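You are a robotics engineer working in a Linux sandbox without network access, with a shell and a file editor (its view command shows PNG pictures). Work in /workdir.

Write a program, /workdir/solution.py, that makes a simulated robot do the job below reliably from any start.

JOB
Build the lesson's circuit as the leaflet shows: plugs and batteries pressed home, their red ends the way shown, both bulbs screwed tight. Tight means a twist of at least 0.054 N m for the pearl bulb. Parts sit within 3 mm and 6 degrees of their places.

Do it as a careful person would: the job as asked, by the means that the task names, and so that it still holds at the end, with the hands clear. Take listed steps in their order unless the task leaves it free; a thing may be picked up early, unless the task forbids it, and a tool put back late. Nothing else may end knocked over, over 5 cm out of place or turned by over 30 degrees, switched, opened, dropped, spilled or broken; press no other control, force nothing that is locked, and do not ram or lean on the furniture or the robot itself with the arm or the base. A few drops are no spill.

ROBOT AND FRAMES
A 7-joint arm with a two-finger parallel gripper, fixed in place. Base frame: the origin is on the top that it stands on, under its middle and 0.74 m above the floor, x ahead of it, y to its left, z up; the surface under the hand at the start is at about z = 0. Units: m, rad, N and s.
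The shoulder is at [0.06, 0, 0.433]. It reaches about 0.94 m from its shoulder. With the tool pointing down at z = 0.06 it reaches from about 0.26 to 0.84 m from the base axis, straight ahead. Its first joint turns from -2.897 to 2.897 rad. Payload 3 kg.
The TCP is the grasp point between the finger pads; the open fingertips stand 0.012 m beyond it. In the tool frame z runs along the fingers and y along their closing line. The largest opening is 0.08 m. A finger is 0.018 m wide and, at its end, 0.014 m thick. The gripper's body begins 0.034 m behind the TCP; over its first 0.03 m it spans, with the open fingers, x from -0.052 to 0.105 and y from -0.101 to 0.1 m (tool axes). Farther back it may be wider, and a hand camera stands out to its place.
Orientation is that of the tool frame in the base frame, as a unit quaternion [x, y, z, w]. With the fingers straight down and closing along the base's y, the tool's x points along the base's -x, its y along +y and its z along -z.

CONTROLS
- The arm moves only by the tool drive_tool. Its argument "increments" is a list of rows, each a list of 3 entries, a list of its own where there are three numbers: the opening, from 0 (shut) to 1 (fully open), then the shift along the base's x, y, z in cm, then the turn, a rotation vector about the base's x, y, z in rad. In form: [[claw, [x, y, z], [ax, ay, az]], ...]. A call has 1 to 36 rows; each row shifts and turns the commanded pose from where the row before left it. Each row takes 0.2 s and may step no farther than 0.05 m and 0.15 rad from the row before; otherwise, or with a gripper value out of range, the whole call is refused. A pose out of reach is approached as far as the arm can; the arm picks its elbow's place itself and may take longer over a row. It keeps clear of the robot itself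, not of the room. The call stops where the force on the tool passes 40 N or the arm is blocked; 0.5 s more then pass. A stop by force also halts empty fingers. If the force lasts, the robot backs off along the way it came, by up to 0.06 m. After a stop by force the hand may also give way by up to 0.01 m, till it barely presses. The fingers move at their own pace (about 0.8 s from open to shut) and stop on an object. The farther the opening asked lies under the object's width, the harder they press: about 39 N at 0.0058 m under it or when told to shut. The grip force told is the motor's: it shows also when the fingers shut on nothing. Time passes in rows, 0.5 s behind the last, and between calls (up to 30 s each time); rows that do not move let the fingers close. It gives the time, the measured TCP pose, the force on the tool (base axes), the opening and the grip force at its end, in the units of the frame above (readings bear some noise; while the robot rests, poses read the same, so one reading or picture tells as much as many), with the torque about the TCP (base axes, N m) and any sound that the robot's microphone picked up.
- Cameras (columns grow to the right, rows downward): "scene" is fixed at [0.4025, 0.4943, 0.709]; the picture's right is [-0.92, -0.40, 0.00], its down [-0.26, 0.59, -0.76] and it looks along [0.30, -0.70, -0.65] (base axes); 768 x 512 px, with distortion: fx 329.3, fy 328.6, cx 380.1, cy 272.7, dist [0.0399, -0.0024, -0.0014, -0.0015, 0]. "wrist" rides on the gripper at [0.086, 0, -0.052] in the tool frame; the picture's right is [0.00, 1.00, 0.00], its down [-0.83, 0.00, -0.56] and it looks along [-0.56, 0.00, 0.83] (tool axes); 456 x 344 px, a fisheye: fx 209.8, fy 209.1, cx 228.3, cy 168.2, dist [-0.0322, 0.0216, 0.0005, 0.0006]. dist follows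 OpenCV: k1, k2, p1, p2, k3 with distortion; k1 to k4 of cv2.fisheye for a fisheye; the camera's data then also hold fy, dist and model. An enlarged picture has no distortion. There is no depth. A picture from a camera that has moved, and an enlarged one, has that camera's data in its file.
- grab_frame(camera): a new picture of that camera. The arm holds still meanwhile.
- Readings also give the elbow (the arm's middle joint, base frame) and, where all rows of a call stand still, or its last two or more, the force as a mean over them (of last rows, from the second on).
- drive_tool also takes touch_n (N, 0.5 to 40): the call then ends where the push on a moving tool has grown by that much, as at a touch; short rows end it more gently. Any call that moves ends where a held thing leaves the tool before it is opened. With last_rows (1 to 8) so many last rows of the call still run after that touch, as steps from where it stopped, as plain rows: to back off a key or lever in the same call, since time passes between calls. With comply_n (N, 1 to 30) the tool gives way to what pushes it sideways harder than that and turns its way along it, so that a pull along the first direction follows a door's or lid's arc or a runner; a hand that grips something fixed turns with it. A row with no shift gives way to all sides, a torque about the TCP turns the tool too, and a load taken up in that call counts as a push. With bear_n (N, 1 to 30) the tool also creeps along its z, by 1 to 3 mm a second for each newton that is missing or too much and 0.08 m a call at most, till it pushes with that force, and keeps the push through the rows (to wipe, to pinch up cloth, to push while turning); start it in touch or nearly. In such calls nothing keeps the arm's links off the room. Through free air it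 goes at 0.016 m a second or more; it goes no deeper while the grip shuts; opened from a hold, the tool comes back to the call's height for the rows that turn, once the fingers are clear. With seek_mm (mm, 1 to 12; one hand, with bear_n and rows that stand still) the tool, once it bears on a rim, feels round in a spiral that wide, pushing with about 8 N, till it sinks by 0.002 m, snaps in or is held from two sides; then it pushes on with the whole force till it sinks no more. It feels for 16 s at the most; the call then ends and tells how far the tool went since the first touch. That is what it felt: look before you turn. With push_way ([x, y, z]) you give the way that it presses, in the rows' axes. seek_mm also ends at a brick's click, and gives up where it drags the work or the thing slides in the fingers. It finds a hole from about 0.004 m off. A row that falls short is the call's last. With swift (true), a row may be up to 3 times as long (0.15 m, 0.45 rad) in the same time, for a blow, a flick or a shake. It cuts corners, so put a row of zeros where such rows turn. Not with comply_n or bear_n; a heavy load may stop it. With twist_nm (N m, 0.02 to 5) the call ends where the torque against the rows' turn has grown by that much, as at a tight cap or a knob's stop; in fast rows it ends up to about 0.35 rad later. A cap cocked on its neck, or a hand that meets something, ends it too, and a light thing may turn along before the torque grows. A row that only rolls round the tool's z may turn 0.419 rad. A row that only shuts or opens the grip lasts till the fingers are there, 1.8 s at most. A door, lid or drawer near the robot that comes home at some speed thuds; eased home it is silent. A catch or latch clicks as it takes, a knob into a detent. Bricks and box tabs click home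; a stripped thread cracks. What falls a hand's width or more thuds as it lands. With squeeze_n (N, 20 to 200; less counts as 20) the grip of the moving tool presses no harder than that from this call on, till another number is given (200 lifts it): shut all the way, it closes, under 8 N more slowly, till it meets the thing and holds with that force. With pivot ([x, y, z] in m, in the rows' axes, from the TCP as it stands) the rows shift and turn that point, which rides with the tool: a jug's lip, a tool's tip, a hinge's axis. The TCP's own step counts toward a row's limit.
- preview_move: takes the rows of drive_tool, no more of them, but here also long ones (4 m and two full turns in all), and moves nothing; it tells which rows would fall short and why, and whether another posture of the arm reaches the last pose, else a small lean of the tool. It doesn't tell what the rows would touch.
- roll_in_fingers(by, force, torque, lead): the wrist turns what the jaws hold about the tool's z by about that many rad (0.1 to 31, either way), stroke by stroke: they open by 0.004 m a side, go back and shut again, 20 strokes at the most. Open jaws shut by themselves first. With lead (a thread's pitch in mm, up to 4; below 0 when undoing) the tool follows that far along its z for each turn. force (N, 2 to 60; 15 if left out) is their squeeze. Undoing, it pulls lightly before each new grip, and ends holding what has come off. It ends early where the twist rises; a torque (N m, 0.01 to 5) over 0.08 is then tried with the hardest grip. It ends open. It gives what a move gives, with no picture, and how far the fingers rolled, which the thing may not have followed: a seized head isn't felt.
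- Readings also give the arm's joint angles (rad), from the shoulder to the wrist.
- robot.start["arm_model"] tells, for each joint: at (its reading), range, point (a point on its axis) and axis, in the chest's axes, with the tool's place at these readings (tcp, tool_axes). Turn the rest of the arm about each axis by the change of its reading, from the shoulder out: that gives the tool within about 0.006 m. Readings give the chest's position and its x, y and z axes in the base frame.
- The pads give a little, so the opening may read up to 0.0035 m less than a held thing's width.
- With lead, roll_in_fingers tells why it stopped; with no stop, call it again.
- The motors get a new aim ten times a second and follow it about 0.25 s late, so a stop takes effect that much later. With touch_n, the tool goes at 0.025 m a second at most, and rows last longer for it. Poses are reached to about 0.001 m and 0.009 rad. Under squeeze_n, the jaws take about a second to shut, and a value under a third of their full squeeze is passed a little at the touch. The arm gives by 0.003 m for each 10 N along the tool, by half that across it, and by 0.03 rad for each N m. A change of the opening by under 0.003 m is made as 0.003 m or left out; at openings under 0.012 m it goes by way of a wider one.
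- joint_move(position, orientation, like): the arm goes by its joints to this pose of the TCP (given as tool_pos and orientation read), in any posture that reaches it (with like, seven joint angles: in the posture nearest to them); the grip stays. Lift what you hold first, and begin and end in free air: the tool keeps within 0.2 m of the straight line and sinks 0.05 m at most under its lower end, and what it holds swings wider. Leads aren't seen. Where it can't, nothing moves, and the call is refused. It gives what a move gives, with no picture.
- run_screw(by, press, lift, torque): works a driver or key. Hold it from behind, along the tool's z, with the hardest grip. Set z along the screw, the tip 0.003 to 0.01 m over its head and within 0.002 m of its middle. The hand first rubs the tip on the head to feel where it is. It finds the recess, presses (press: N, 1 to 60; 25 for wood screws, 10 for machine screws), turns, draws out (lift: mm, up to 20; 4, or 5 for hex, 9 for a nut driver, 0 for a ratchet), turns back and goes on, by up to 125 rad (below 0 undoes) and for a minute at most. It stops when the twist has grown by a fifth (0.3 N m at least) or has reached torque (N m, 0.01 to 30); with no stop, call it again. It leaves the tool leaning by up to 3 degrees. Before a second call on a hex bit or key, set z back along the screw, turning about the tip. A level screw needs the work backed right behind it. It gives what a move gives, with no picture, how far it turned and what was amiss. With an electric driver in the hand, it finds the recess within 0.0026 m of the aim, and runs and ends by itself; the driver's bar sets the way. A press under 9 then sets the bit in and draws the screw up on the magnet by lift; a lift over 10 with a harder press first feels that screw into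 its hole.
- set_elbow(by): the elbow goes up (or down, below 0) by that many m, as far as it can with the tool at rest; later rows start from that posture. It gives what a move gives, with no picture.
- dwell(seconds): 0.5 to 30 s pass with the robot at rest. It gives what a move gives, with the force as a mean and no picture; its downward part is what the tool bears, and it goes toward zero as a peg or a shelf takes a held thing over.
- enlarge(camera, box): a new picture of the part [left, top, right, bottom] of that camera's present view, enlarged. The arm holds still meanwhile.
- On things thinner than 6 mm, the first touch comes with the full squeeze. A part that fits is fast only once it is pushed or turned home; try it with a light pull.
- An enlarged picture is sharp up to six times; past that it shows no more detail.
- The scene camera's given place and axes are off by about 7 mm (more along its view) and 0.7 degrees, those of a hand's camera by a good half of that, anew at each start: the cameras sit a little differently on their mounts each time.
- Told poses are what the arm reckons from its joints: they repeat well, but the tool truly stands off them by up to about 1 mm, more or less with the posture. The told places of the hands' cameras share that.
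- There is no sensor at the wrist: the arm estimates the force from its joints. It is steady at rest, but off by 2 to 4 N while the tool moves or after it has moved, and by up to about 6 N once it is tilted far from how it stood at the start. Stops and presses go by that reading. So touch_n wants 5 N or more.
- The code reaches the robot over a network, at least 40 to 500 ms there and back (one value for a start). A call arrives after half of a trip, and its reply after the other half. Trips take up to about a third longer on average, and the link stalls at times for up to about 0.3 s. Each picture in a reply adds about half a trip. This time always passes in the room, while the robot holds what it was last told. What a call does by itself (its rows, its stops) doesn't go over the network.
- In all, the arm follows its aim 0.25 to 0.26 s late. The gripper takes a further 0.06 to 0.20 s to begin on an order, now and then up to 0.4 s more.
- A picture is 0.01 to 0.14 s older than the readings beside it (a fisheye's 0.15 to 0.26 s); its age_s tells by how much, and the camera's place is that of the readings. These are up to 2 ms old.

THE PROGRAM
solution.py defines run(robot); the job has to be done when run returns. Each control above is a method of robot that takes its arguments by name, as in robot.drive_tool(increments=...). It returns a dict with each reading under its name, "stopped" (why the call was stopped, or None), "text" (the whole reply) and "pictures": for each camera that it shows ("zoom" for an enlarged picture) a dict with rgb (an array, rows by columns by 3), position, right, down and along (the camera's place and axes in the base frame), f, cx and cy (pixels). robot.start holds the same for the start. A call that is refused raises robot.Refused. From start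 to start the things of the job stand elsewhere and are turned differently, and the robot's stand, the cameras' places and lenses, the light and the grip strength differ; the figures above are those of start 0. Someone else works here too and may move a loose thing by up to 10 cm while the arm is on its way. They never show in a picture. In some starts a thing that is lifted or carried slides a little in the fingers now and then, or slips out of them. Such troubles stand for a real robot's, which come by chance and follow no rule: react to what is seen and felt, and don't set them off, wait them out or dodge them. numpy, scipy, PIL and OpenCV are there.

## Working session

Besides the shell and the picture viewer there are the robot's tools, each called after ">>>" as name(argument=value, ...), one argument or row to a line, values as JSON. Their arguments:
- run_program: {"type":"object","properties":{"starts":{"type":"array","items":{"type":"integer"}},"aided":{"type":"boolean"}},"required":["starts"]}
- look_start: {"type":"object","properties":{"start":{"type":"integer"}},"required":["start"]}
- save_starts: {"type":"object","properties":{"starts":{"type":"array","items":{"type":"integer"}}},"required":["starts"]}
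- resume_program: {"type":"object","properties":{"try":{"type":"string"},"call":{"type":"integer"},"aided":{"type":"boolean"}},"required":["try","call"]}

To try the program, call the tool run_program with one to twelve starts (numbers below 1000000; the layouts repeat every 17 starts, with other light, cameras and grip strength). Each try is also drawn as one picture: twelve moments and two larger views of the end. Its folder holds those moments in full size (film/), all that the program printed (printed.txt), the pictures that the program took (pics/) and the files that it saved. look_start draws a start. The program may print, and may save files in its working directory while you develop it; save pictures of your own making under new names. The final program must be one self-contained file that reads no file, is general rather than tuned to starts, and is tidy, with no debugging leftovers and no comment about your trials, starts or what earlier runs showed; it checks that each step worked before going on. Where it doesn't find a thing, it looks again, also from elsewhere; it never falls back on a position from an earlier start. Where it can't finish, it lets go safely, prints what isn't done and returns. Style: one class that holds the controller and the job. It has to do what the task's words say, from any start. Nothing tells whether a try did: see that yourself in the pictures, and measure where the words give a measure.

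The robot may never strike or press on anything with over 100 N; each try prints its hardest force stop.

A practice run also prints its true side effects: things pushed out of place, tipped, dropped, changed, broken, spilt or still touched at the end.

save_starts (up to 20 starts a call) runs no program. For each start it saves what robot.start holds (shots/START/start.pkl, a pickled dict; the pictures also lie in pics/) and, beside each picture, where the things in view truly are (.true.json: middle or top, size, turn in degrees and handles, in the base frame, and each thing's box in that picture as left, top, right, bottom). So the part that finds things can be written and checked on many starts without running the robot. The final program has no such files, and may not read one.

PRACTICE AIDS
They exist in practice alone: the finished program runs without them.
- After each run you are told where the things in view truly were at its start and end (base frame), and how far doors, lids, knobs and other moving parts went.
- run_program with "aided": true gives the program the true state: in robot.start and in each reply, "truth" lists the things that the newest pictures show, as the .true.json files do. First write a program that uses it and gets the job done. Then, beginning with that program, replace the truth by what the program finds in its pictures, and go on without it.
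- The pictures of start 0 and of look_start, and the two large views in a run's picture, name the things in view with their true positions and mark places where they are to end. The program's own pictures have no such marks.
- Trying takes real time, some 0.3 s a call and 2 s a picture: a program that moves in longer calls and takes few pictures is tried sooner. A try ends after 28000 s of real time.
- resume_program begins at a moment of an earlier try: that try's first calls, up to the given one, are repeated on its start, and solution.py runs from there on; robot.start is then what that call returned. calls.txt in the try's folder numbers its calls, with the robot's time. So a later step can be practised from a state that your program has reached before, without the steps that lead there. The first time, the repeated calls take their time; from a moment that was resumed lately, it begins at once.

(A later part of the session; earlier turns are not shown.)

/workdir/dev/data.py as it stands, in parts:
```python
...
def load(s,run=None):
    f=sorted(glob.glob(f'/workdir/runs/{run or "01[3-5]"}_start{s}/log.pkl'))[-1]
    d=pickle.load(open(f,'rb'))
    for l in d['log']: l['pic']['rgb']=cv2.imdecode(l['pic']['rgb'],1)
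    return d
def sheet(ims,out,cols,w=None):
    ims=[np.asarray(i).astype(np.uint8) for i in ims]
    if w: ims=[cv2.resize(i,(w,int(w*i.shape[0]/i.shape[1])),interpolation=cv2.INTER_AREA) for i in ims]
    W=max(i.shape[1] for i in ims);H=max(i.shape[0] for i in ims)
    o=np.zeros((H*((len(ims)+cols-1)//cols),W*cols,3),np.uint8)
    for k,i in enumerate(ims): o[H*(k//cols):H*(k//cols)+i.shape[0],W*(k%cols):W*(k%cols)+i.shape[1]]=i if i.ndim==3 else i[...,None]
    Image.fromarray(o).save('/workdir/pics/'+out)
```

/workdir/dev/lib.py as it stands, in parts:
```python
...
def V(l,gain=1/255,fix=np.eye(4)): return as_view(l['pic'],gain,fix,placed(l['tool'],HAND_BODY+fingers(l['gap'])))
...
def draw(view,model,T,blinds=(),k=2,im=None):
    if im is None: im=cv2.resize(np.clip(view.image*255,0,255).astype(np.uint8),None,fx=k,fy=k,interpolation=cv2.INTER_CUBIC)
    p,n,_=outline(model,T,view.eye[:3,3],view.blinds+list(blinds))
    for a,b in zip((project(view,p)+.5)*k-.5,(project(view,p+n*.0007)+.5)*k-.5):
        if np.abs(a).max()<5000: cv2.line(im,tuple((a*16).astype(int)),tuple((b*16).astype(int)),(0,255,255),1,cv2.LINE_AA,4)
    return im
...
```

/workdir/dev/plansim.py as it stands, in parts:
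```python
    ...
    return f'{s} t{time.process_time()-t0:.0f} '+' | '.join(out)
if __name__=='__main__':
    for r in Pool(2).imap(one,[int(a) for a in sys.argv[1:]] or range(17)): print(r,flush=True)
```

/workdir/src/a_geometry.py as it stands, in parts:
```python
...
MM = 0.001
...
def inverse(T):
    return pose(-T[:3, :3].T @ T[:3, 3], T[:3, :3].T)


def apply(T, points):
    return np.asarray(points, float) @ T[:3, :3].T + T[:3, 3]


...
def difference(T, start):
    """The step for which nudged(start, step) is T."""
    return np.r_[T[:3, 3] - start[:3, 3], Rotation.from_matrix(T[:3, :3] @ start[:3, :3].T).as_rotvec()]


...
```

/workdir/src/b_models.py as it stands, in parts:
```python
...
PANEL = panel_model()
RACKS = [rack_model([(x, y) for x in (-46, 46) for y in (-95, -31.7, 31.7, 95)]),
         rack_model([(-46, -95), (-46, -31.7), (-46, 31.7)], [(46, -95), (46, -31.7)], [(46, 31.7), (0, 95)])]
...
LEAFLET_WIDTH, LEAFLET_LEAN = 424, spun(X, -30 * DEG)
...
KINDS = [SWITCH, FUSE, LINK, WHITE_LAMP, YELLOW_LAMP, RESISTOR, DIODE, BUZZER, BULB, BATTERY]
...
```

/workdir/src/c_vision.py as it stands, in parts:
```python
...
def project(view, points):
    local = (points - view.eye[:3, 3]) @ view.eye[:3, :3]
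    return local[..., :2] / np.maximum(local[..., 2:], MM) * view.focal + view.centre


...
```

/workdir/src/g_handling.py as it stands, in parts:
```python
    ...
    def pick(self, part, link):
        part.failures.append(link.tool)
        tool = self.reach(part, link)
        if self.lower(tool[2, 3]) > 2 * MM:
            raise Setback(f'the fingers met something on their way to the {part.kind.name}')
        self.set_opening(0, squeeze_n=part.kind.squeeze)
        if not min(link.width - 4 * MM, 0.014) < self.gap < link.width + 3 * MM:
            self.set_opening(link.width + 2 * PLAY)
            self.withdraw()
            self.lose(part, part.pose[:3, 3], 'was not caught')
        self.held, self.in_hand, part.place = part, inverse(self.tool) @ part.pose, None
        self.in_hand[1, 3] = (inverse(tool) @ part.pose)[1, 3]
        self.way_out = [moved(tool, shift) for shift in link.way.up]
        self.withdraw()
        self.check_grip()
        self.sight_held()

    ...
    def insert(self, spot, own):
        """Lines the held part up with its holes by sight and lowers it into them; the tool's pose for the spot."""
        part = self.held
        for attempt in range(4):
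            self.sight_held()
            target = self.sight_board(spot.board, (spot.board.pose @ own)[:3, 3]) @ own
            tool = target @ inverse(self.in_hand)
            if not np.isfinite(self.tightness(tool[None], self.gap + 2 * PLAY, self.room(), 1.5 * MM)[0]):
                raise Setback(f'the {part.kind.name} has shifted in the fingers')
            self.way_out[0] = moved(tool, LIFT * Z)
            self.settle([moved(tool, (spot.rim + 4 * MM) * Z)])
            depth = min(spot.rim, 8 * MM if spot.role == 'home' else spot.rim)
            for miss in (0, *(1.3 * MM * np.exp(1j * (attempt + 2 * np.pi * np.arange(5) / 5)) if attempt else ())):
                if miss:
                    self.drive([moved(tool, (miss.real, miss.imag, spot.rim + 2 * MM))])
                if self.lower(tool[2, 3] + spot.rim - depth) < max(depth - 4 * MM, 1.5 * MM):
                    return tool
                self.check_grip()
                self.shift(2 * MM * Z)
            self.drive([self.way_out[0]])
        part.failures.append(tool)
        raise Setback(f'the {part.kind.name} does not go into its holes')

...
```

```bash
cd /workdir && ls runs/016_start0 | head; grep -v "^\[.*inspect.*\[\]$" runs/016_start0/printed.txt | cut -c1-170 | head -230
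```

```text
calls.txt
film
film.png
log.pkl
pics
printed.txt
solution.py
[47 65s] inspect [-418.  -92.] [('link', [603.1, 288.4, 10.2], [0.0, -1.0, 0.0])]
[54 76s] inspect [-420.    0.] [('resistor', [673.6, 216.6, 10.4], [-0.0, -1.0, 0.0])]
[61 90s] inspect [-418.  108.] [('resistor', [744.5, 140.9, 10.4], [-0.0, -1.0, 0.0])]
[68 104s] inspect [-334.   94.] [('link', [670.8, 85.7, 31.6], [0.0, -0.0, 1.0])]
[74 115s] inspect [-240.   30.] [('push switch', [561.3, 65.5, 31.3], [-0.0, -0.0, 1.0])]
[84 134s] inspect [248.  42.] [('white lamp', [215.9, -279.2, 31.5], [0.0, 0.0, 1.0])]
[91 145s] inspect [254. -24.] [('buzzer', [170.3, -233.9, 31.8], [-0.0, -0.0, 1.0])]
[102 167s] inspect [-224.  146.] [('bulb', [634.7, -47.7, 5.3], [-0.99, -0.11, 0.01])]
[109 180s] inspect [-328.  -38.] [('fuse', [581.1, 175.8, 31.8], [0.0, -0.0, 1.0])]
[117 193s] inspect [410.   0.] [('bulb', [62.8, -364.3, 8.1], [-0.98, 0.0, 0.19])]
[124 207s] inspect [-232. -102.] [('link', [471.3, 154.9, 31.4], [0.0, -0.0, 1.0])]
[131 220s] inspect [258. -90.] [('yellow lamp', [126.0, -189.8, 31.7], [0.0, 0.0, 1.0])]
[144 246s] inspect [104. 146.] [('white lamp', [419.9, -276.2, 20.4], [-0.0, -0.56, -0.83])]
[150 257s] inspect [148. 146.] [('white lamp', [388.1, -302.6, 10.1], [0.0, 0.0, 1.0])]
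[156 268s] inspect [ 86. 144.] [('bulb', [430.3, -266.9, 23.9], [-1.0, -0.07, 0.02])]
[162 278s] inspect [120. 136.] [('bulb', [396.4, -284.4, 8.3], [-0.98, -0.0, 0.19])]
[169 292s] inspect [230.  40.] [('white lamp', [215.9, -279.2, 31.6], [0.0, -0.0, 1.0])]
[176 308s] inspect [-224.  -36.] [('diode', [515.8, 110.8, 31.7], [-0.0, 0.0, 1.0])]
[182 320s] inspect [174. 164.] [('white lamp', [383.2, -307.4, 10.1], [0.0, 0.0, 1.0])]
[188 330s] inspect [266.  40.] [('white lamp', [216.0, -279.2, 31.5], [-0.0, -0.0, 1.0])]
[195 344s] inspect [-206.  144.] [('white lamp', [616.2, -66.1, 21.5], [-0.05, 0.03, -1.0])]
[204 363s] inspect [412. -88.] [('bulb', [0.8, -302.0, 8.0], [-0.98, -0.0, 0.19])]
[211 376s] inspect [296. 106.] [('battery', [226.9, -357.3, 29.2], [0.0, -0.0, 1.0])]
[219 394s] inspect [-140.  130.] [('white lamp', [586.2, -103.1, 9.8], [-0.0, -0.0, -1.0])]
[226 406s] inspect [138. 130.] [('bulb', [386.0, -295.8, 8.4], [-0.98, 0.0, 0.19])]
[232 419s] inspect [346.  44.] [('battery', [150.6, -344.6, 29.2], [-0.0, 0.0, 1.0])]
[232 419s] PICK push switch w22 ^0 at [561.3  65.5  40.8] arm 0.1 
[237 428s]    confirm agree 0.78 n 150 moved [-0.1  0.1 -0.1 -3.2  2.2  0.7]
[239 432s]    lower left -0.2 F [-0.2 -3.4 -0.3]
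[243 436s]    held agree 0.81 gap 21.1 change [ -1.6  -0.2   1.2  -0.5 -10.1  -4.6]
[243 436s] PUT home ^0 at [504.8 -69.7  46.5] arm 0.1
[248 441s]    held agree 0.82 gap 21.1 change [ 0.3  0.   0.  -1.5  6.7  1.9]
[249 441s]    board agree 0.83 n 199 moved [ 0.4 -0.1 -0.5  0.2  0.8  0.2]
[251 443s]       drive_tool z 59.8 F [ 0.6 -0.1 -1.1] gap 21.1 stopped in row 3: the force on the tool changed by as much a  
[251 443s]    lower left 6.9 F [ 0.6 -0.1 -1.1]
[255 446s]    held agree 0.80 gap 21.1 change [ 0.   0.  -0.6 -5.2  4.4 -1.6]
[256 446s]    board agree 0.83 n 200 moved [ 0.1 -0.1 -0.2  0.4  0.3  0.2]
[258 449s]       drive_tool z 58.4 F [ 1.4 -2.2 -0.9] gap 21.1 stopped in row 3: the force on the tool changed by as much a  
[258 449s]    lower left 5.7 F [ 1.4 -2.2 -0.9]
[261 452s]    lower left 1.6 F [-0.6 -2.7  4.6]
[264 455s]       drive_tool z 44.8 F [ 0.   0.9 13.7] gap 21.1 None snap 
[265 456s]    push True above home -0.9
[267 460s] PICK fuse w22 v0 at [581.1 175.8  41.3] arm 0.0 
[271 464s]    confirm agree 0.88 n 187 moved [-0.  -0.1 -0.1 -0.7  0.3  1.7]
[273 467s]    lower left -0.2 F [-0.7 -1.3 -0.2]
[277 472s]    held agree 0.84 gap 21.1 change [-0.4 -0.6  0.7 -2.6 13.6  2. ]
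[277 472s] PUT home v0 at [ 350.8 -217.4   45.9] arm 0.3
[281 477s]    held agree 0.87 gap 21.1 change [-0.3  0.1  0.1  2.6 -5.   0.2]
[282 477s]    board agree 0.61 n 360 moved [-0.9 -0.4 -0.5  0.1  0.3 -0.4]
[284 480s]    lower left 2.3 F [1.4 0.7 4.6]
[286 483s]       drive_tool z 45.7 F [ 0.6  1.6 12.6] gap 21.1 None snap 
[287 484s]    push True above home 0.2
[289 486s] PICK link w54 v0 at [670.8  85.7  41.1] arm 0.1 
[295 499s]    confirm agree 0.76 n 127 moved [ 0.1 -0.  -0.1 -0.6 -0.7 -1.3]
[298 503s]    lower left -0.2 F [ 0.8 -1.2  0.3]
[302 508s]    held agree 0.94 gap 53.0 change [-0.8 -0.6  0.5  0.5 61.6  0.7]
[302 508s] PUT home v3 at [452.5 -42.7  45.8] arm 0.3
[311 522s]    held agree 0.83 gap 53.0 change [  0.5   0.9   0.2  -4.9 -12.2  -3.1]
[312 522s]    board agree 0.65 n 296 moved [ 0.6  0.6 -0.3 -0.3  0.4 -0.7]
[314 525s]       drive_tool z 54.7 F [-0.2  1.2 -0.6] gap 53.0 stopped in row 4: the force on the tool changed by as much a  
[314 525s]    lower left 2.0 F [-0.2  1.2 -0.6]
[318 530s]       drive_tool z 44.6 F [-6.3 -2.  18.4] gap 53.4 None snap 
[319 530s]    push True above home -1.2
[321 534s] PICK yellow lamp w54 ^15 at [ 127.7 -191.5   40.9] arm 2.3 
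[327 542s]    confirm agree 0.86 n 135 moved [ 0.   0.4 -0.1 -0.9 -0.9  1.9]
[329 546s]    lower left -0.4 F [ 0.6 -0.6 -0.7]
[333 551s]    held agree 0.75 gap 53.0 change [-1.2 -0.4  1.4 -1.9 42.7 -2.6]
[333 551s] PUT home ^12 at [ 326.7 -162.4   46.6] arm 0.3
[338 558s]    held agree 0.79 gap 53.0 change [ -0.6  -0.1  -0.1   1.5 -13.9  -0.3]
[339 558s]    board agree 0.88 n 258 moved [-0.3 -0.  -0.6  0.6 -0.7  0.2]
[341 560s]       drive_tool z 58.7 F [ 1.8 -1.5  0.5] gap 53.0 stopped in row 3: the force on the tool changed by as much a  
[341 560s]    lower left 5.7 F [ 1.8 -1.5  0.5]
[345 563s]    held agree 0.79 gap 53.0 change [ 0.2 -0.1 -0.1  0.6 -4.6  2.8]
[346 563s]    board agree 0.89 n 255 moved [-0.3 -0.1 -0.6  0.7 -0.8 -0.2]
[349 567s]       drive_tool z 59.3 F [ 1.1 -0.6 -0.6] gap 53.0 stopped in row 4: the force on the tool changed by as much a  
[349 567s]    lower left 6.6 F [ 1.1 -0.6 -0.6]
[352 570s]       drive_tool z 59.4 F [-1.7  0.4  0.5] gap 53.0 stopped in row 3: the force on the tool changed by as much a  
[352 570s]    lower left 6.7 F [-1.7  0.4  0.5]
[355 573s]       drive_tool z 59.1 F [-0.2 -0.4 -0.7] gap 53.0 stopped in row 3: the force on the tool changed by as much a  
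[355 573s]    lower left 6.4 F [-0.2 -0.4 -0.7]
[358 576s]       drive_tool z 59.0 F [ 0.8 -0.2 -1.1] gap 53.0 stopped in row 3: the force on the tool changed by as much a  
[358 576s]    lower left 6.3 F [ 0.8 -0.2 -1.1]
[361 579s]    lower left 1.9 F [ 2.1 -0.9  4.3]
[364 582s]       drive_tool z 44.0 F [ 1.1 -0.3 13.1] gap 53.0 None snap 
[365 583s]    push True above home -1.7
Trying again: the white lamp cannot be gripped.
[378 601s] inspect [ 94.3 140.9] [('bulb', [410.5, -270.0, 6.4], [-1.0, -0.05, 0.06])]
[385 614s] inspect [ -1.7 146.9] [('white lamp', [494.8, -195.8, 23.2], [0.42, 0.54, 0.73])]
Trying again: the white lamp cannot be gripped.
[395 632s] inspect [246.4  36.7] [('white lamp', [216.0, -279.1, 31.6], [-0.0, 0.0, 1.0])]
[395 632s] PICK white lamp w54 ^0 at [ 216.  -279.1   41.1] arm 0.5 
[399 642s]    confirm agree 0.84 n 134 moved [-0.1 -0.1 -0.1  1.4  1.1 -0.2]
[401 646s]    lower left -0.6 F [ 0.  -2.1  0.1]
[405 651s]    held agree 0.84 gap 53.0 change [-0.8 -0.4  0.6  0.1 28.9  1.4]
[405 651s] PUT home v1 at [ 389.  -102.5   45.7] arm 0.4
[411 659s]    held agree 0.53 gap 53.0 change [ 0.4  0.6  5.   1.2 13.8 -0.2]
[412 659s]    board agree 0.62 n 310 moved [ 0.5  0.  -0.6 -0.1  0.7  0.1]
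[414 662s]    lower left 1.9 F [-2.4 -0.7  6.7]
[418 667s]       drive_tool z 48.8 F [-5.9  2.2 18.3] gap 53.0 None snap 
[419 668s]    push True above home -1.3
[421 671s] PICK resistor w54 ^44 at [672.8 225.8  19.6] arm 0.3 
[427 682s]    confirm agree 0.85 n 108 moved [ 0.2 -0.7 -0.1  2.7  1.4 -1.9]
[429 686s]    lower left 0.3 F [-1.3 -4.2 -0.3]
[433 690s]    held agree 0.82 gap 53.0 change [-0.9  0.2  0.4 -2.5  0.2 -0.5]
[433 690s] PUT entry v44 at [405.2   8.5  52.1] arm 0.8
[439 700s]    held agree 0.77 gap 53.0 change [-0.6 -0.7 -0.2  2.1  5.6 -3.2]
[440 700s]    board agree 0.93 n 1877 moved [ 0.4 -0.1 -0.1  0.1  0.  -0.3]
[443 704s]       drive_tool z 54.8 F [-0.5 -1.7  2.4] gap 53.0 stopped in row 3: the force on the tool changed by as much a  
[443 704s]    lower left 3.4 F [-0.5 -1.7  2.4]
[445 708s] PRESS resistor
[451 715s]    confirm agree 0.71 n 173 moved [-2.7  3.   0.1 -2.8 -2.6 -0.3]
[454 721s]       drive_tool z 58.7 F [-1.8 -2.1 11.2] gap 24.5 None snap 
[455 722s]    push True above home 1.5
[456 724s] PICK diode w54 v0 at [515.8 110.8  41.2] arm 0.2 
[461 732s]    confirm agree 0.63 n 167 moved [ 0.1 -0.3 -0.1  0.8 -0.3  1.1]
[463 736s]    lower left -0.3 F [ 0.6 -1.2 -0.4]
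[467 741s]    held agree 0.76 gap 53.0 change [-0.5 -0.9  0.6  0.7 19.7 -5.1]
[467 741s] PUT home v1 at [349.6 -58.4  45.9] arm 0.8
[473 748s]    held agree 0.77 gap 53.0 change [ 0.   0.6 -0.2 -1.2 -4.8  0.6]
[474 748s]    board agree 0.89 n 202 moved [-0.5 -0.  -0.3 -0.1 -0.5 -0.2]
[476 752s]       drive_tool z 55.3 F [-1.9 -1.3  2. ] gap 53.0 stopped in row 3: the force on the tool changed by as much a  
[476 752s]    lower left 2.9 F [-1.9 -1.3  2. ]
[478 754s]       drive_tool z 45.2 F [-0.3 -0.3 14.5] gap 53.0 None snap 
[479 755s]    push True above home -0.2
[481 758s] PICK link w54 v4 at [471.9 154.3  40.8] arm 0.1 
[486 767s]    confirm agree 0.64 n 128 moved [-0.4  0.9 -0.1  1.4  1.2 -1.7]
[488 771s]    lower left 1.1 F [-0.7 -0.7 -0.6]
[492 776s]    held agree 0.82 gap 53.0 change [ 0.   0.3 -0.2 -1.6 18.9 -1.1]
[492 776s] PUT home v6 at [ 284.4 -119.3   46.3] arm 1.0
[499 786s]    held agree 0.90 gap 53.0 change [-0.8 -0.6  0.1  1.1 21.7  1.5]
[500 786s]    board agree 0.88 n 232 moved [-0.3  0.1 -0.4  0.3 -0.5  0.7]
[502 789s]       drive_tool z 55.2 F [-0.5 -2.2  1.1] gap 53.0 stopped in row 3: the force on the tool changed by as much a  
[502 789s]    lower left 2.3 F [-0.5 -2.2  1.1]
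[505 792s]       drive_tool z 45.5 F [ 0.8 -4.  21.5] gap 53.0 None snap 
[506 793s]    push True above home -0.4
[508 797s] PICK resistor w54 v0 at [744.5 140.9  19.9] arm 0.3 
[514 808s]    confirm agree 0.73 n 112 moved [ 0.1  0.2 -0.1 -1.8  3.3 -7.7]
[517 812s]    lower left 0.4 F [ 0.3 -1.3 -1. ]
[521 817s]    held agree 0.78 gap 53.0 change [-1.7  0.   0.4  2.2 31.9 -0.9]
[521 817s] PUT patch v1 at [595.9 178.4  44.4] arm 0.2
[525 829s]    lower left 0.7 F [-0.4 -0.9  0.8]
[534 840s] inspect [-345.2  -30.4] [('resistor', [595.4, 178.4, 32.2], [-0.0, 1.0, 0.0])]
[534 840s] PICK resistor w54 v34 at [599.3 182.2  40. ] arm 0.6 
[542 860s]    confirm agree 0.86 n 177 moved [-0.8 -0.5 -0.1 -0.5  0.7  0.4]
[544 864s]    lower left 0.2 F [ 0.1 -2.7 -0.9]
[548 869s]    held agree 0.90 gap 54.1 change [-0.4  0.  -0.2 -0.2 -5.6 -1.7]
[548 869s] PUT entry ^55 at [366.7  48.6  48.4] arm 0.9
[555 879s]    held agree 0.90 gap 54.1 change [ -0.1   0.3  -0.1  -0.3 -11.3   1.9]
[556 879s]    board agree 0.92 n 129 moved [ 0.8  0.1 -0.3 -0.5  0.1 -1.4]
[558 882s]       drive_tool z 54.0 F [-2.6 -1.9  1.4] gap 54.1 stopped in row 3: the force on the tool changed by as much a  
[558 882s]    lower left 6.1 F [-2.6 -1.9  1.4]
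[562 885s]    held agree 0.89 gap 54.1 change [ 0.2 -0.   0.2 -0.6 -1.8 -1.3]
[563 885s]    board agree 0.93 n 128 moved [ 0.  -0.2 -0.4 -0.7  0.1  0.3]
[565 888s]       drive_tool z 48.5 F [-2.3 -1.5  0.9] gap 54.1 stopped in row 3: the force on the tool changed by as much a  
[565 888s]    lower left 0.8 F [-2.3 -1.5  0.9]
[567 891s] PRESS resistor
[572 897s]    confirm agree 0.89 n 173 moved [-1.5  1.5  0.  -2.8 -2.6  1.7]
[575 904s]       drive_tool z 58.4 F [ 2.3 -1.1 14.2] gap 24.1 None snap 
[576 904s]    push True above home 1.2
[577 906s] PICK buzzer w54 ^4 at [ 169.7 -233.3   41.3] arm 0.8 
[581 912s]    confirm agree 0.72 n 179 moved [ 0.5 -0.  -0.1 -0.5 -2.4 -1. ]
[583 916s]    lower left 0.9 F [-0.4 -0.7  0.5]
[587 921s]    held agree 0.77 gap 53.0 change [-0.7  0.2  0.6 -1.8 14.   3. ]
[587 921s] PUT home ^3 at [309.9 -17.8  47.1] arm 0.9
[592 927s]    held agree 0.77 gap 53.0 change [ -0.4  -0.    2.7   1.7 -11.2  -4.1]
[593 927s]    board agree 0.68 n 115 moved [-0.7  0.4 -0.4 -0.5 -0.4  0.3]
[595 931s]       drive_tool z 59.6 F [-0.4  0.2  1. ] gap 53.0 stopped in row 4: the force on the tool changed by as much a  
[595 931s]    lower left 3.3 F [-0.4  0.2  1. ]
[596 933s]       drive_tool z 49.6 F [-0.8 -2.1 12.3] gap 53.0 None snap 
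[597 934s]    push True above home 0.3
[599 937s] PICK link w20 v0 at [603.1 288.4  19.7] arm 0.1 
[604 945s]    confirm agree 0.85 n 110 moved [ 0.  -0.2 -0.1 -1.8  1.2  0.9]
[606 949s]    lower left -0.3 F [-0.6 -2.6  1.1]
[610 953s]    held agree 0.91 gap 19.0 change [-1.2 -0.5  2.7 -4.6  1.1  0.1]
[610 953s] PUT patch v0 at [586.  190.3  45.9] arm 0.0
[613 960s]    lower left 0.3 F [-0.7 -0.5  0.4]
[622 972s] inspect [-345.3  -44.8] [('link', [585.7, 190.3, 32.4], [-0.0, -1.0, -0.0])]
[622 972s] PICK link w54 v45 at [579.1 196.7  41.6] arm 0.4 
[628 986s]    confirm agree 0.86 n 128 moved [ 0.7 -1.1 -0.2 -0.2 -0.4 -2. ]
[631 990s]    lower left -0.1 F [-2.8 -2.8  4. ]
[635 995s]    held agree 0.88 gap 53.0 change [ -3.   -0.    0.6   0.9 -36.5   0.3]
[635 995s] PUT entry ^47 at [251.  -83.8  54.6] arm 0.4
[642 1006s]    held agree 0.94 gap 53.0 change [ 0.5 -0.4 -0.1  0.5  6.3 -1.7]
[643 1006s]    board agree 0.95 n 86 moved [-0.5  0.  -0.4  0.1 -0.5 -0.6]
[646 1010s]    lower left 0.6 F [-1.4  1.6  4.9]
[648 1014s] PRESS link
[654 1022s]    confirm agree 0.82 n 128 moved [-1.2  1.2  0.2 -3.8 -4.2  0.1]
[657 1028s]       drive_tool z 58.9 F [ 0.6 -1.5 15.6] gap 24.5 None snap 
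[658 1029s]    push True above home 1.7
[659 1031s] PICK bulb w17 ^38 at [  -0.2 -302.8   17.6] arm 0.2 
[665 1042s]    confirm agree 0.84 n 93 moved [ 0.5  0.5  0.  -0.1  0.2 -2.4]
[667 1046s]    lower left 0.1 F [-1.5  1.3  2.4]
[671 1051s]    held agree 0.66 gap 14.6 change [ -0.6   0.    0.7  11.6 -22.8 -12.4]
[671 1051s] PUT entry v38 at [ 398.  -103.8   74. ] arm 0.3
[679 1063s]    held agree 0.74 gap 14.6 change [  2.8   0.3   1.2 -77.8 -97.3  -8.8]
[680 1063s]    board agree 0.48 n 205 moved [ 0.3 -0.1  0.   0.3  0.2  0.9]
[682 1066s]       drive_tool z 81.1 F [ 1.3  0.3 -0.4] gap 14.6 stopped in row 3: the force on the tool changed by as much a  
[682 1066s]    lower left 3.6 F [ 1.3  0.3 -0.4]
[686 1069s]    held agree 0.76 gap 14.6 change [  0.1   0.2  -0.5  -5.8  11.6 -45.6]
[687 1069s]    board agree 0.52 n 192 moved [ 0.1 -0.1  0.   0.3  0.3  0.3]
[690 1073s]    lower left 0.7 F [ 1.2 -0.1 -0.8]
[692 1076s] SCREW
[696 1080s]    confirm agree 0.75 n 62 moved [ 0.3 -0.3 -0.   0.3 -0.6  3.1]
[698 1084s]    lower left 0.0 F [-0.6 -2.1 -0.4]
[699 1146s]       roll_in_fingers z 69.8 F [ 0.3 -0.5 -0.3] gap 24.8 the twist at the wrist rose to the torque asked for  15.341
[700 1157s]       roll_in_fingers z 69.8 F [-0.6 -3.2  0.6] gap 24.8 the twist at the wrist rose to the torque asked for  0.035
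Trying again: the bulb cannot be gripped.
[757 1258s] inspect [  7. 142.] [('bulb', [483.2, -207.9, 14.4], [-0.98, -0.05, -0.21])]
Trying again: the bulb cannot be gripped.
[772 1283s] inspect [-46.5 145.3] [('bulb', [520.5, -176.1, 25.4], [-0.97, 0.11, 0.2])]
Trying again: the bulb cannot be gripped.
[811 1352s] inspect [-63.4 138.2] [('bulb', [526.2, -155.2, 8.3], [-0.98, 0.0, 0.19])]
Trying again: the bulb cannot be gripped.
[860 1438s] inspect [ -1.9 145. ] [('bulb', [492.3, -200.1, 20.9], [-0.97, -0.22, 0.03])]
Trying again: the bulb cannot be gripped.
[875 1465s] inspect [-50.4 144. ] [('bulb', [522.2, -174.7, 24.6], [-0.99, -0.05, 0.16])]
Trying again: the bulb cannot be gripped.
[884 1480s] inspect [-199.5  148.3] [('bulb', [610.8, -74.6, 8.3], [-0.98, -0.03, 0.19])]
Trying again: the bulb cannot be gripped.
[905 1516s] inspect [-24.8 139.2] [('bulb', [508.2, -186.6, 22.3], [-0.99, -0.1, 0.03])]
Trying again: the bulb cannot be gripped.
[991 1670s] inspect [-95.2 135.2] [('bulb', [549.7, -131.3, 8.2], [-0.98, -0.0, 0.19])]
Trying again: the bulb cannot be gripped.
[1079 1824s] inspect [-91.4 137.9] [('bulb', [555.2, -131.2, 19.7], [-0.92, 0.09, 0.37])]
Trying again: the bulb cannot be gripped.
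[1135 1924s] inspect [-113.5  135.7] [('bulb', [555.0, -126.4, 8.3], [-0.98, -0.0, 0.19])]
Trying again: the bulb cannot be gripped.
[1175 1990s] inspect [-60.6 138. ] [('bulb', [528.8, -152.0, 4.5], [-0.99, -0.11, 0.07])]
Trying again: the bulb cannot be gripped.
[1232 2093s] inspect [145.9 132.5] [('bulb', [379.3, -300.8, 8.3], [-0.98, -0.0, 0.19])]
```

```bash
cd /workdir && cat dev/data.py dev/lib.py; grep -v "lower left\|held agree\|board agree\|confirm agree\|snap $" runs/016_start1/printed.txt | cut -c1-150 | awk '/inspect.*\[\]$/{n++;next}{print}END{print n" empty inspects"}' | head -120
```

```text
import pickle,glob,cv2,numpy as np
from PIL import Image
def load(s,run=None):
    f=sorted(glob.glob(f'/workdir/runs/{run or "01[3-5]"}_start{s}/log.pkl'))[-1]
    d=pickle.load(open(f,'rb'))
    for l in d['log']: l['pic']['rgb']=cv2.imdecode(l['pic']['rgb'],1)
    return d
def sheet(ims,out,cols,w=None):
    ims=[np.asarray(i).astype(np.uint8) for i in ims]
    if w: ims=[cv2.resize(i,(w,int(w*i.shape[0]/i.shape[1])),interpolation=cv2.INTER_AREA) for i in ims]
    W=max(i.shape[1] for i in ims);H=max(i.shape[0] for i in ims)
    o=np.zeros((H*((len(ims)+cols-1)//cols),W*cols,3),np.uint8)
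    for k,i in enumerate(ims): o[H*(k//cols):H*(k//cols)+i.shape[0],W*(k%cols):W*(k%cols)+i.shape[1]]=i if i.ndim==3 else i[...,None]
    Image.fromarray(o).save('/workdir/pics/'+out)
from data import *
import time
exec(''.join(open('/workdir/src/'+f).read()+'\n' for f in ('a_geometry.py','b_models.py','c_vision.py')))
np.set_printoptions(precision=2,suppress=True,linewidth=170)
def V(l,gain=1/255,fix=np.eye(4)): return as_view(l['pic'],gain,fix,placed(l['tool'],HAND_BODY+fingers(l['gap'])))
def tags(d,t): return [l for l in d['log'] if l['tag']==t]
def draw(view,model,T,blinds=(),k=2,im=None):
    if im is None: im=cv2.resize(np.clip(view.image*255,0,255).astype(np.uint8),None,fx=k,fy=k,interpolation=cv2.INTER_CUBIC)
    p,n,_=outline(model,T,view.eye[:3,3],view.blinds+list(blinds))
    for a,b in zip((project(view,p)+.5)*k-.5,(project(view,p+n*.0007)+.5)*k-.5):
        if np.abs(a).max()<5000: cv2.line(im,tuple((a*16).astype(int)),tuple((b*16).astype(int)),(0,255,255),1,cv2.LINE_AA,4)
    return im
CAL=pickle.load(open('/workdir/dev/cal.pkl','rb'))
def KIND(t): return [k for k in KINDS if k.name in t['name']][0]
def pairs(s):
    d=load(s);g,f=CAL[s][:2];L=tags(d,'part');out={}
    for l in L: out.setdefault(tuple(l['thing']['centre']),[]).append(l)
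    return [(ls[0]['thing'],ls[0]['point'],[V(l,g,f) for l in ls]) for ls in out.values() if len(ls)==2]
[45 63s] inspect [-412.   90.] [('fuse', [448.5, 610.9, 10.4], [-0.0, 1.0, 0.0])]
[52 77s] inspect [-424.  -38.] [('resistor', [316.5, 627.8, 10.2], [-0.0, 1.0, 0.0])]
[58 89s] inspect [-248.   68.] [('resistor', [412.8, 443.3, 31.7], [-0.0, 0.0, 1.0])]
[64 99s] inspect [-240.    4.] [('push switch', [349.7, 443.2, 31.6], [-0.0, 0.0, 1.0])]
[75 121s] inspect [248.  32.] [('white lamp', [348.1, -49.7, 31.5], [0.0, -0.0, 1.0])]
[82 134s] inspect [252. -34.] [('buzzer', [284.1, -49.0, 31.8], [-0.0, 0.0, 1.0])]
[89 148s] inspect [ 258. -100.] [('yellow lamp', [221.0, -47.9, 31.8], [0.0, 0.0, 1.0])]
[105 182s] inspect [ 80. 144.] [('white lamp', [492.8, 86.7, 10.0], [-0.0, -0.0, 1.0])]
[113 197s] inspect [-338.   64.] [('link', [412.6, 535.3, 31.4], [-0.0, -0.0, 1.0])]
[119 208s] inspect [-338.   -2.] [('link', [349.8, 535.9, 31.9], [0.0, -0.0, 1.0])]
[125 220s] inspect [-424. -142.] [('link', [194.2, 640.1, 10.5], [0.0, -1.0, -0.0])]
[131 231s] inspect [-124.  136.] [('white lamp', [497.8, 288.0, 10.1], [-0.0, 0.0, 1.0])]
[137 242s] inspect [140. 144.] [('white lamp', [492.8, 43.0, 4.6], [0.01, 0.77, 0.64])]
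[143 253s] inspect [ 98. 142.] [('white lamp', [494.7, 97.5, 10.0], [-0.0, -0.0, -1.0])]
[149 264s] inspect [230.  30.] [('white lamp', [347.9, -49.7, 31.4], [-0.0, -0.0, 1.0])]
[156 279s] inspect [120. 144.] [('white lamp', [492.5, 53.7, 6.2], [0.0, -0.7, -0.72])]
[163 294s] inspect [-106.  134.] [('white lamp', [496.3, 313.2, 10.0], [0.0, 0.0, 1.0])]
[171 311s] inspect [408.  70.] [('bulb', [382.2, -218.7, 8.0], [-0.98, 0.0, 0.19])]
[178 325s] inspect [266.  30.] [('white lamp', [348.1, -49.7, 31.7], [-0.0, -0.0, 1.0])]
[185 341s] inspect [-160.  140.] [('white lamp', [497.9, 336.3, 9.9], [0.0, 0.0, 1.0])]
[191 353s] inspect [-88. 132.] [('bulb', [496.1, 299.9, 24.5], [-0.98, -0.08, 0.19])]
[202 376s] inspect [294.  96.] [('battery', [410.6, -97.3, 29.2], [0.0, -0.0, 1.0])]
[208 388s] inspect [-226.  -62.] [('diode', [285.9, 443.1, 31.6], [-0.0, 0.0, 1.0])]
[218 406s] inspect [154. 156.] [('white lamp', [493.0, 55.3, 4.8], [0.0, 0.73, 0.68])]
[224 417s] inspect [206. 158.] [('white lamp', [491.2, 9.3, 9.8], [0.0, -0.0, 1.0])]
[234 439s] inspect [342.  34.] [('battery', [347.1, -141.6, 28.9], [-0.0, 0.0, 1.0])]
[234 439s] PICK push switch w54 ^0 at [349.7 443.2  44.6] arm 0.1 
[245 459s] PUT entry v2 at [424.  301.9  57.1] arm 0.0
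[254 471s] PRESS push switch
[263 483s]    push True above home 1.2
[264 485s] PICK fuse w54 v0 at [448.5 610.9  19.9] arm 0.1 
[274 504s] PUT patch v3 at [234.3 534.3  44.6] arm 0.1
[286 527s] inspect [-330.2 -120.3] [('fuse', [233.0, 534.1, 32.5], [-0.0, -1.0, -0.0])]
[286 527s] PICK fuse w54 ^50 at [223.1 534.   40.9] arm 0.3 
[298 547s] PUT rack v42 at [360.5 444.3  41.9] arm 0.5
[309 563s] PICK fuse w54 v0 at [349.8 443.4  45. ] arm 0.3 
[323 584s] PUT entry v3 at [412.6  87.   57.2] arm 0.3
[333 598s] PRESS fuse
Trying again: the fuse is not where it was.
[347 615s] inspect [257.8  28.8] [('white lamp', [347.8, -49.4, 31.6], [-0.0, 0.0, 1.0])]
[356 634s] inspect [-152.3  136.8] [('white lamp', [497.9, 342.3, 10.1], [-0.0, -0.0, -1.0])]
[363 648s] inspect [195.8 148.8] [('white lamp', [495.5, 13.8, 19.1], [0.09, -0.57, -0.82])]
[369 661s] inspect [-34.2 138.8] [('white lamp', [497.2, 235.9, 10.0], [-0.0, -0.0, -1.0])]
[375 673s] inspect [ 19.8 140.8] [('white lamp', [497.2, 197.7, 10.1], [-0.0, -0.0, -1.0])]
[382 687s] inspect [ 45.8 138.8] [('white lamp', [495.3, 157.0, 9.9], [-0.0, -0.0, 1.0])]
[388 700s] inspect [-16.2 140.8] [('white lamp', [496.9, 184.4, 10.0], [0.0, 0.0, 1.0])]
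[395 715s] inspect [239.8  26.8] [('white lamp', [347.9, -49.7, 31.4], [-0.0, -0.0, 1.0])]
[405 736s] inspect [  1.8 138.8] [('white lamp', [494.6, 162.4, 10.1], [-0.0, 0.0, 1.0])]
[411 748s] inspect [109.8 142.8] [('white lamp', [494.3, 103.3, 10.1], [0.0, 0.0, 1.0])]
[417 760s] inspect [143.8 144.8] [('white lamp', [492.6, 45.4, 10.0], [-0.0, -0.0, -1.0])]
[423 772s] inspect [ 91.8 138.8] [('white lamp', [494.5, 86.9, 10.0], [0.0, 0.0, 1.0])]
[429 784s] inspect [-52.2 134.8] [('white lamp', [498.2, 239.7, 10.0], [0.0, -0.0, 1.0])]
[435 797s] inspect [-134.2  132.8] [('white lamp', [497.4, 305.2, 10.0], [-0.0, 0.0, 1.0])]
[443 814s] inspect [275.8  28.8] [('white lamp', [348.3, -49.7, 31.6], [-0.0, -0.0, 1.0])]
[450 829s] inspect [-94.2 132.8] [('white lamp', [499.3, 311.3, 10.0], [-0.0, 0.0, 1.0])]
[457 843s] inspect [127.8 134.8] [('bulb', [486.7, 47.0, 8.2], [-0.98, -0.0, 0.19])]
[464 857s] inspect [105.8  92.8] [('fuse', [416.4, 86.2, 46.7], [-0.01, 0.06, 1.0])]
[464 857s] PICK fuse w54 ^3 at [417.2  86.3  59.7] arm 0.1 
[474 878s] PUT entry v3 at [416.   85.5  55.4] arm 0.3
[483 892s]       drive_tool z 57.0 F [-1.9 -3.6  0.9] gap 53.1 stopped in row 4: the force on the tool changed by as much a  
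[485 895s] PRESS fuse
[493 906s]    push True above home 1.2
[494 908s] PICK link w54 ^0 at [350.1 535.6  41.4] arm 0.3 
[508 934s] PUT home v3 at [369.2 284.2  47.1] arm 0.3
[520 951s]       drive_tool z 59.4 F [-0.6 -4.3 -1.2] gap 53.3 stopped in row 4: the force on the tool changed by as much a  
[533 964s]    push True above home -2.3
[535 967s] PICK yellow lamp w54 v0 at [221.  -47.9  41.3] arm 2.4 
[546 985s] PUT home v1 at [358.5 110.1  46.6] arm 0.7
[559 1001s]    push True above home -1.5
Trying again: the white lamp cannot be gripped.
[570 1016s] inspect [102.1 140.9] [('white lamp', [495.0, 112.1, 10.0], [0.0, 0.0, -1.0])]
Trying again: the white lamp cannot be gripped.
[580 1036s] inspect [251.3  25.6] [('white lamp', [348.1, -50.0, 31.6], [0.0, -0.0, 1.0])]
[580 1036s] PICK white lamp w54 v0 at [348.1 -50.   41.1] arm 0.7 
[591 1058s] PUT home v1 at [360.3 197.6  45.5] arm 0.3
[598 1067s]       drive_tool z 54.2 F [ 0.2 -2.8  0.9] gap 53.3 stopped in row 4: the force on the tool changed by as much a  
[602 1072s]    push True above home -0.8
[604 1076s] PICK resistor w54 ^0 at [413.  442.9  41.2] arm 0.0 
[615 1094s] PUT home v2 at [311.  286.8  45.9] arm 0.3
[629 1113s]    push True above home -2.0
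[631 1117s] PICK diode w54 ^0 at [286.  443.   41.1] arm 0.0 
[641 1131s] PUT home ^0 at [305.7 200.9  44.8] arm 0.7
[649 1141s]       drive_tool z 54.1 F [-1.7 -3.5 -0.2] gap 53.3 stopped in row 4: the force on the tool changed by as much a  
[652 1145s]    push True above home 0.0
[654 1149s] PICK link w54 ^0 at [412.9 534.9  40.8] arm 0.0 
[664 1168s] PUT home v3 at [298.2 112.   46.6] arm 0.9
[673 1182s]       drive_tool z 54.6 F [-0.5 -1.8  1.8] gap 53.3 stopped in row 3: the force on the tool changed by as much a  
[677 1187s]    push True above home -0.3
[679 1190s] PICK resistor w54 ^5 at [316.2 628.5  19.7] arm 0.1 
[690 1210s] PUT patch ^6 at [227.  443.9  44.9] arm 0.1
[703 1233s] inspect [-239.1 -120.2] [('resistor', [226.2, 442.5, 32.6], [-0.0, -1.0, -0.0])]
[703 1233s] PICK resistor w54 ^50 at [216.2 442.6  40.9] arm 0.3 
[715 1256s] PUT rack v42 at [359.8 443.8  41.4] arm 0.5
[726 1273s] PICK resistor w54 v0 at [349.2 443.   41.5] arm 0.3 
[740 1294s] PUT home v2 at [253.  289.8  46.9] arm 0.4
[754 1313s]    push True above home -1.0
[756 1316s] PICK buzzer w54 ^0 at [284.1 -49.   41.3] arm 1.3 
[766 1331s] PUT home v0 at [248.4 203.6  46.1] arm 0.9
[776 1343s]    push True above home -0.4
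[778 1347s] PICK link w20 v0 at [194.2 640.1  20. ] arm 0.1 
[788 1363s] PUT patch ^0 at [291.1 546.9  44.8] arm 0.2
[800 1385s] inspect [-345.1  -60. ] [('link', [290.9, 546.4, 32.2], [0.0, 1.0, -0.0])]
[800 1385s] PICK link w54 v45 at [297.3 552.9  41.4] arm 0.5 
[814 1412s] PUT entry ^45 at [250.7 114.9  53.6] arm 0.4
[824 1427s]       drive_tool z 54.1 F [-0.2 -2.7  1. ] gap 53.3 stopped in row 4: the force on the tool changed by as much a  
[826 1430s] PRESS link
[836 1446s]    push True above home 1.3
[837 1448s] PICK bulb w17 ^1 at [ 380.8 -223.7   16.2] arm 0.3 
[849 1486s] PUT patch v3 at [292.  545.4  40.6] arm 0.4
[867 1534s] inspect [-344.4  -59.2] [('bulb', [295.6, 546.5, 30.0], [-0.98, -0.09, 0.19])]
[867 1534s] PICK bulb w17 v29 at [296.  545.7  39.7] arm 0.2 
[878 1557s] PUT entry ^50 at [370.5 202.9  71.5] arm 0.7
Trying again: the bulb has shifted in the fingers.
[885 1568s] PUT patch v3 at [226.9 444.9  46.3] arm 0.2
[900 1609s] inspect [-240.2 -119.9] [('bulb', [221.0, 445.9, 29.9], [-0.97, -0.13, 0.19])]
[900 1609s] PICK bulb w17 v34 at [220.9 446.6  39.6] arm 0.8 
[914 1636s] PUT patch v11 at [289.3 544.3  40.8] arm 0.0
[927 1672s] inspect [-346.2  -58.8] [('bulb', [294.0, 545.3, 29.9], [-0.98, -0.01, 0.19])]
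[927 1672s] PICK bulb w17 v38 at [294.9 546.3  39.5] arm 0.1 
[937 1693s] PUT entry ^35 at [355.9 203.7  76.2] arm 0.7
```

```bash
cd /workdir && cat > dev/logs.py <<'E'
from lib import *
import sys
def LOAD(run,s):
    L=pickle.load(open(f'/workdir/runs/{run:03d}_start{s}/log.pkl','rb'))
    for l in L: l['pic']['rgb']=cv2.imdecode(l['pic']['rgb'],1)
    return L
def VV(l): return V(l,l['gain'],l['fix'])
KN={k.name:k for k in KINDS}
def show(l,k=1,kind=None):
    v=VV(l); im=cv2.resize(np.clip(v.image*255,0,255).astype(np.uint8),None,fx=k,fy=k,interpolation=cv2.INTER_CUBIC)
    if 'fit' in l:
        T=l['fit']
        if l['by']=='sight_held': m=KN[l['held']].shape
        elif l['by']=='sight_board':
            i=np.argmin([np.linalg.norm(b[:3,3]-T[:3,3]) for b in l['boards']]); m=PANEL.shape if i==0 else RACKS[i-1].shape
        else: m=KN[min(l['parts'],key=lambda p:np.linalg.norm(p[1][:3,3]-T[:3,3]))[0]].shape
        im=draw(v,m,T,k=k,im=im)
    cv2.putText(im,'%d %s'%(l['n'],l['by']),(5,22),0,0.7,(255,0,255),2)
    return im
if __name__=='__main__':
    L=LOAD(int(sys.argv[1]),int(sys.argv[2])); ns=[int(a) for a in sys.argv[3:]]
    ls=[min(L,key=lambda l:abs(l['n']-n)) for n in ns]
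    sheet([show(l) for l in ls],'a.png',min(len(ls),3),520 if len(ls)>2 else None)
E
cd dev && cat > t20.py <<'E'
from logs import *
ims=[]
for s in (0,1):
    L=LOAD(16,s)
    print([(l['n'],l['by'],l['pic']['rgb'].shape) for l in L[:12]])
    P=L[12]['boards'][0]
    for l in L[:12]:
        if l['leaflet'] is not None: print(l['n'],difference(inverse(P)@l['leaflet'],np.eye(4))*1000)
    for l,nx in ((L[1],L[2]),(L[8],L[9])):
        v=VV(l);im=np.clip(v.image*255,0,255).astype(np.uint8).copy()
        pts=project(v,apply(nx['leaflet']@LEAFLET_LEAN,np.array([(-212,0,0),(212,0,0),(212,0,100),(-212,0,100)])*MM))
        cv2.polylines(im,[pts.astype(np.int32)],True,(255,0,0),1);ims.append(im)
sheet(ims,'a.png',2)
E
python t20.py
```

```text
[(4, 'find_panel', (456, 456, 3)), (7, 'view_from', (456, 456, 3)), (10, 'view_from', (456, 456, 3)), (13, 'view_from', (456, 456, 3)), (17, 'view_from', (456, 456, 3)), (20, 'view_from', (456, 456, 3)), (26, 'view_from', (456, 456, 3)), (29, 'view_from', (456, 456, 3)), (32, 'view_from', (456, 456, 3)), (35, 'view_from', (456, 456, 3)), (38, 'view_from', (456, 456, 3)), (43, 'view_from', (456, 456, 3))]
10 [-25.21 154.88  -0.     0.04   0.    18.93]
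13 [-25.21 154.88  -0.     0.04   0.    18.93]
17 [-25.21 154.88  -0.     0.04   0.    18.93]
20 [-25.21 154.88  -0.     0.04   0.    18.93]
26 [-25.21 154.88  -0.     0.04   0.    18.93]
29 [-25.21 154.88  -0.     0.04   0.    18.93]
32 [-25.21 154.88  -0.     0.04   0.    18.93]
35 [-23.37 153.59   0.     0.    -0.    17.45]
38 [-23.37 153.59   0.     0.    -0.    17.45]
43 [-23.37 153.59   0.     0.    -0.    17.45]
[(4, 'find_panel', (456, 456, 3)), (7, 'view_from', (456, 456, 3)), (10, 'view_from', (456, 456, 3)), (13, 'view_from', (456, 456, 3)), (17, 'view_from', (456, 456, 3)), (20, 'view_from', (456, 456, 3)), (23, 'view_from', (456, 456, 3)), (26, 'view_from', (456, 456, 3)), (29, 'view_from', (456, 456, 3)), (32, 'view_from', (456, 456, 3)), (36, 'view_from', (456, 456, 3)), (41, 'view_from', (456, 456, 3))]
10 [  1.58 149.32  -0.02  -0.02   0.01  42.01]
13 [  1.58 149.32  -0.02  -0.02   0.01  42.01]
17 [  1.58 149.32  -0.02  -0.02   0.01  42.01]
20 [  1.58 149.32  -0.02  -0.02   0.01  42.01]
23 [  1.58 149.32  -0.02  -0.02   0.01  42.01]
26 [  1.58 149.32  -0.02  -0.02   0.01  42.01]
29 [  1.58 149.32  -0.02  -0.02   0.01  42.01]
32 [ 12.04 143.48   0.     0.     0.    43.63]
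36 [ 12.04 143.48   0.     0.     0.    43.63]
41 [ 12.04 143.48   0.     0.     0.    43.63]
```

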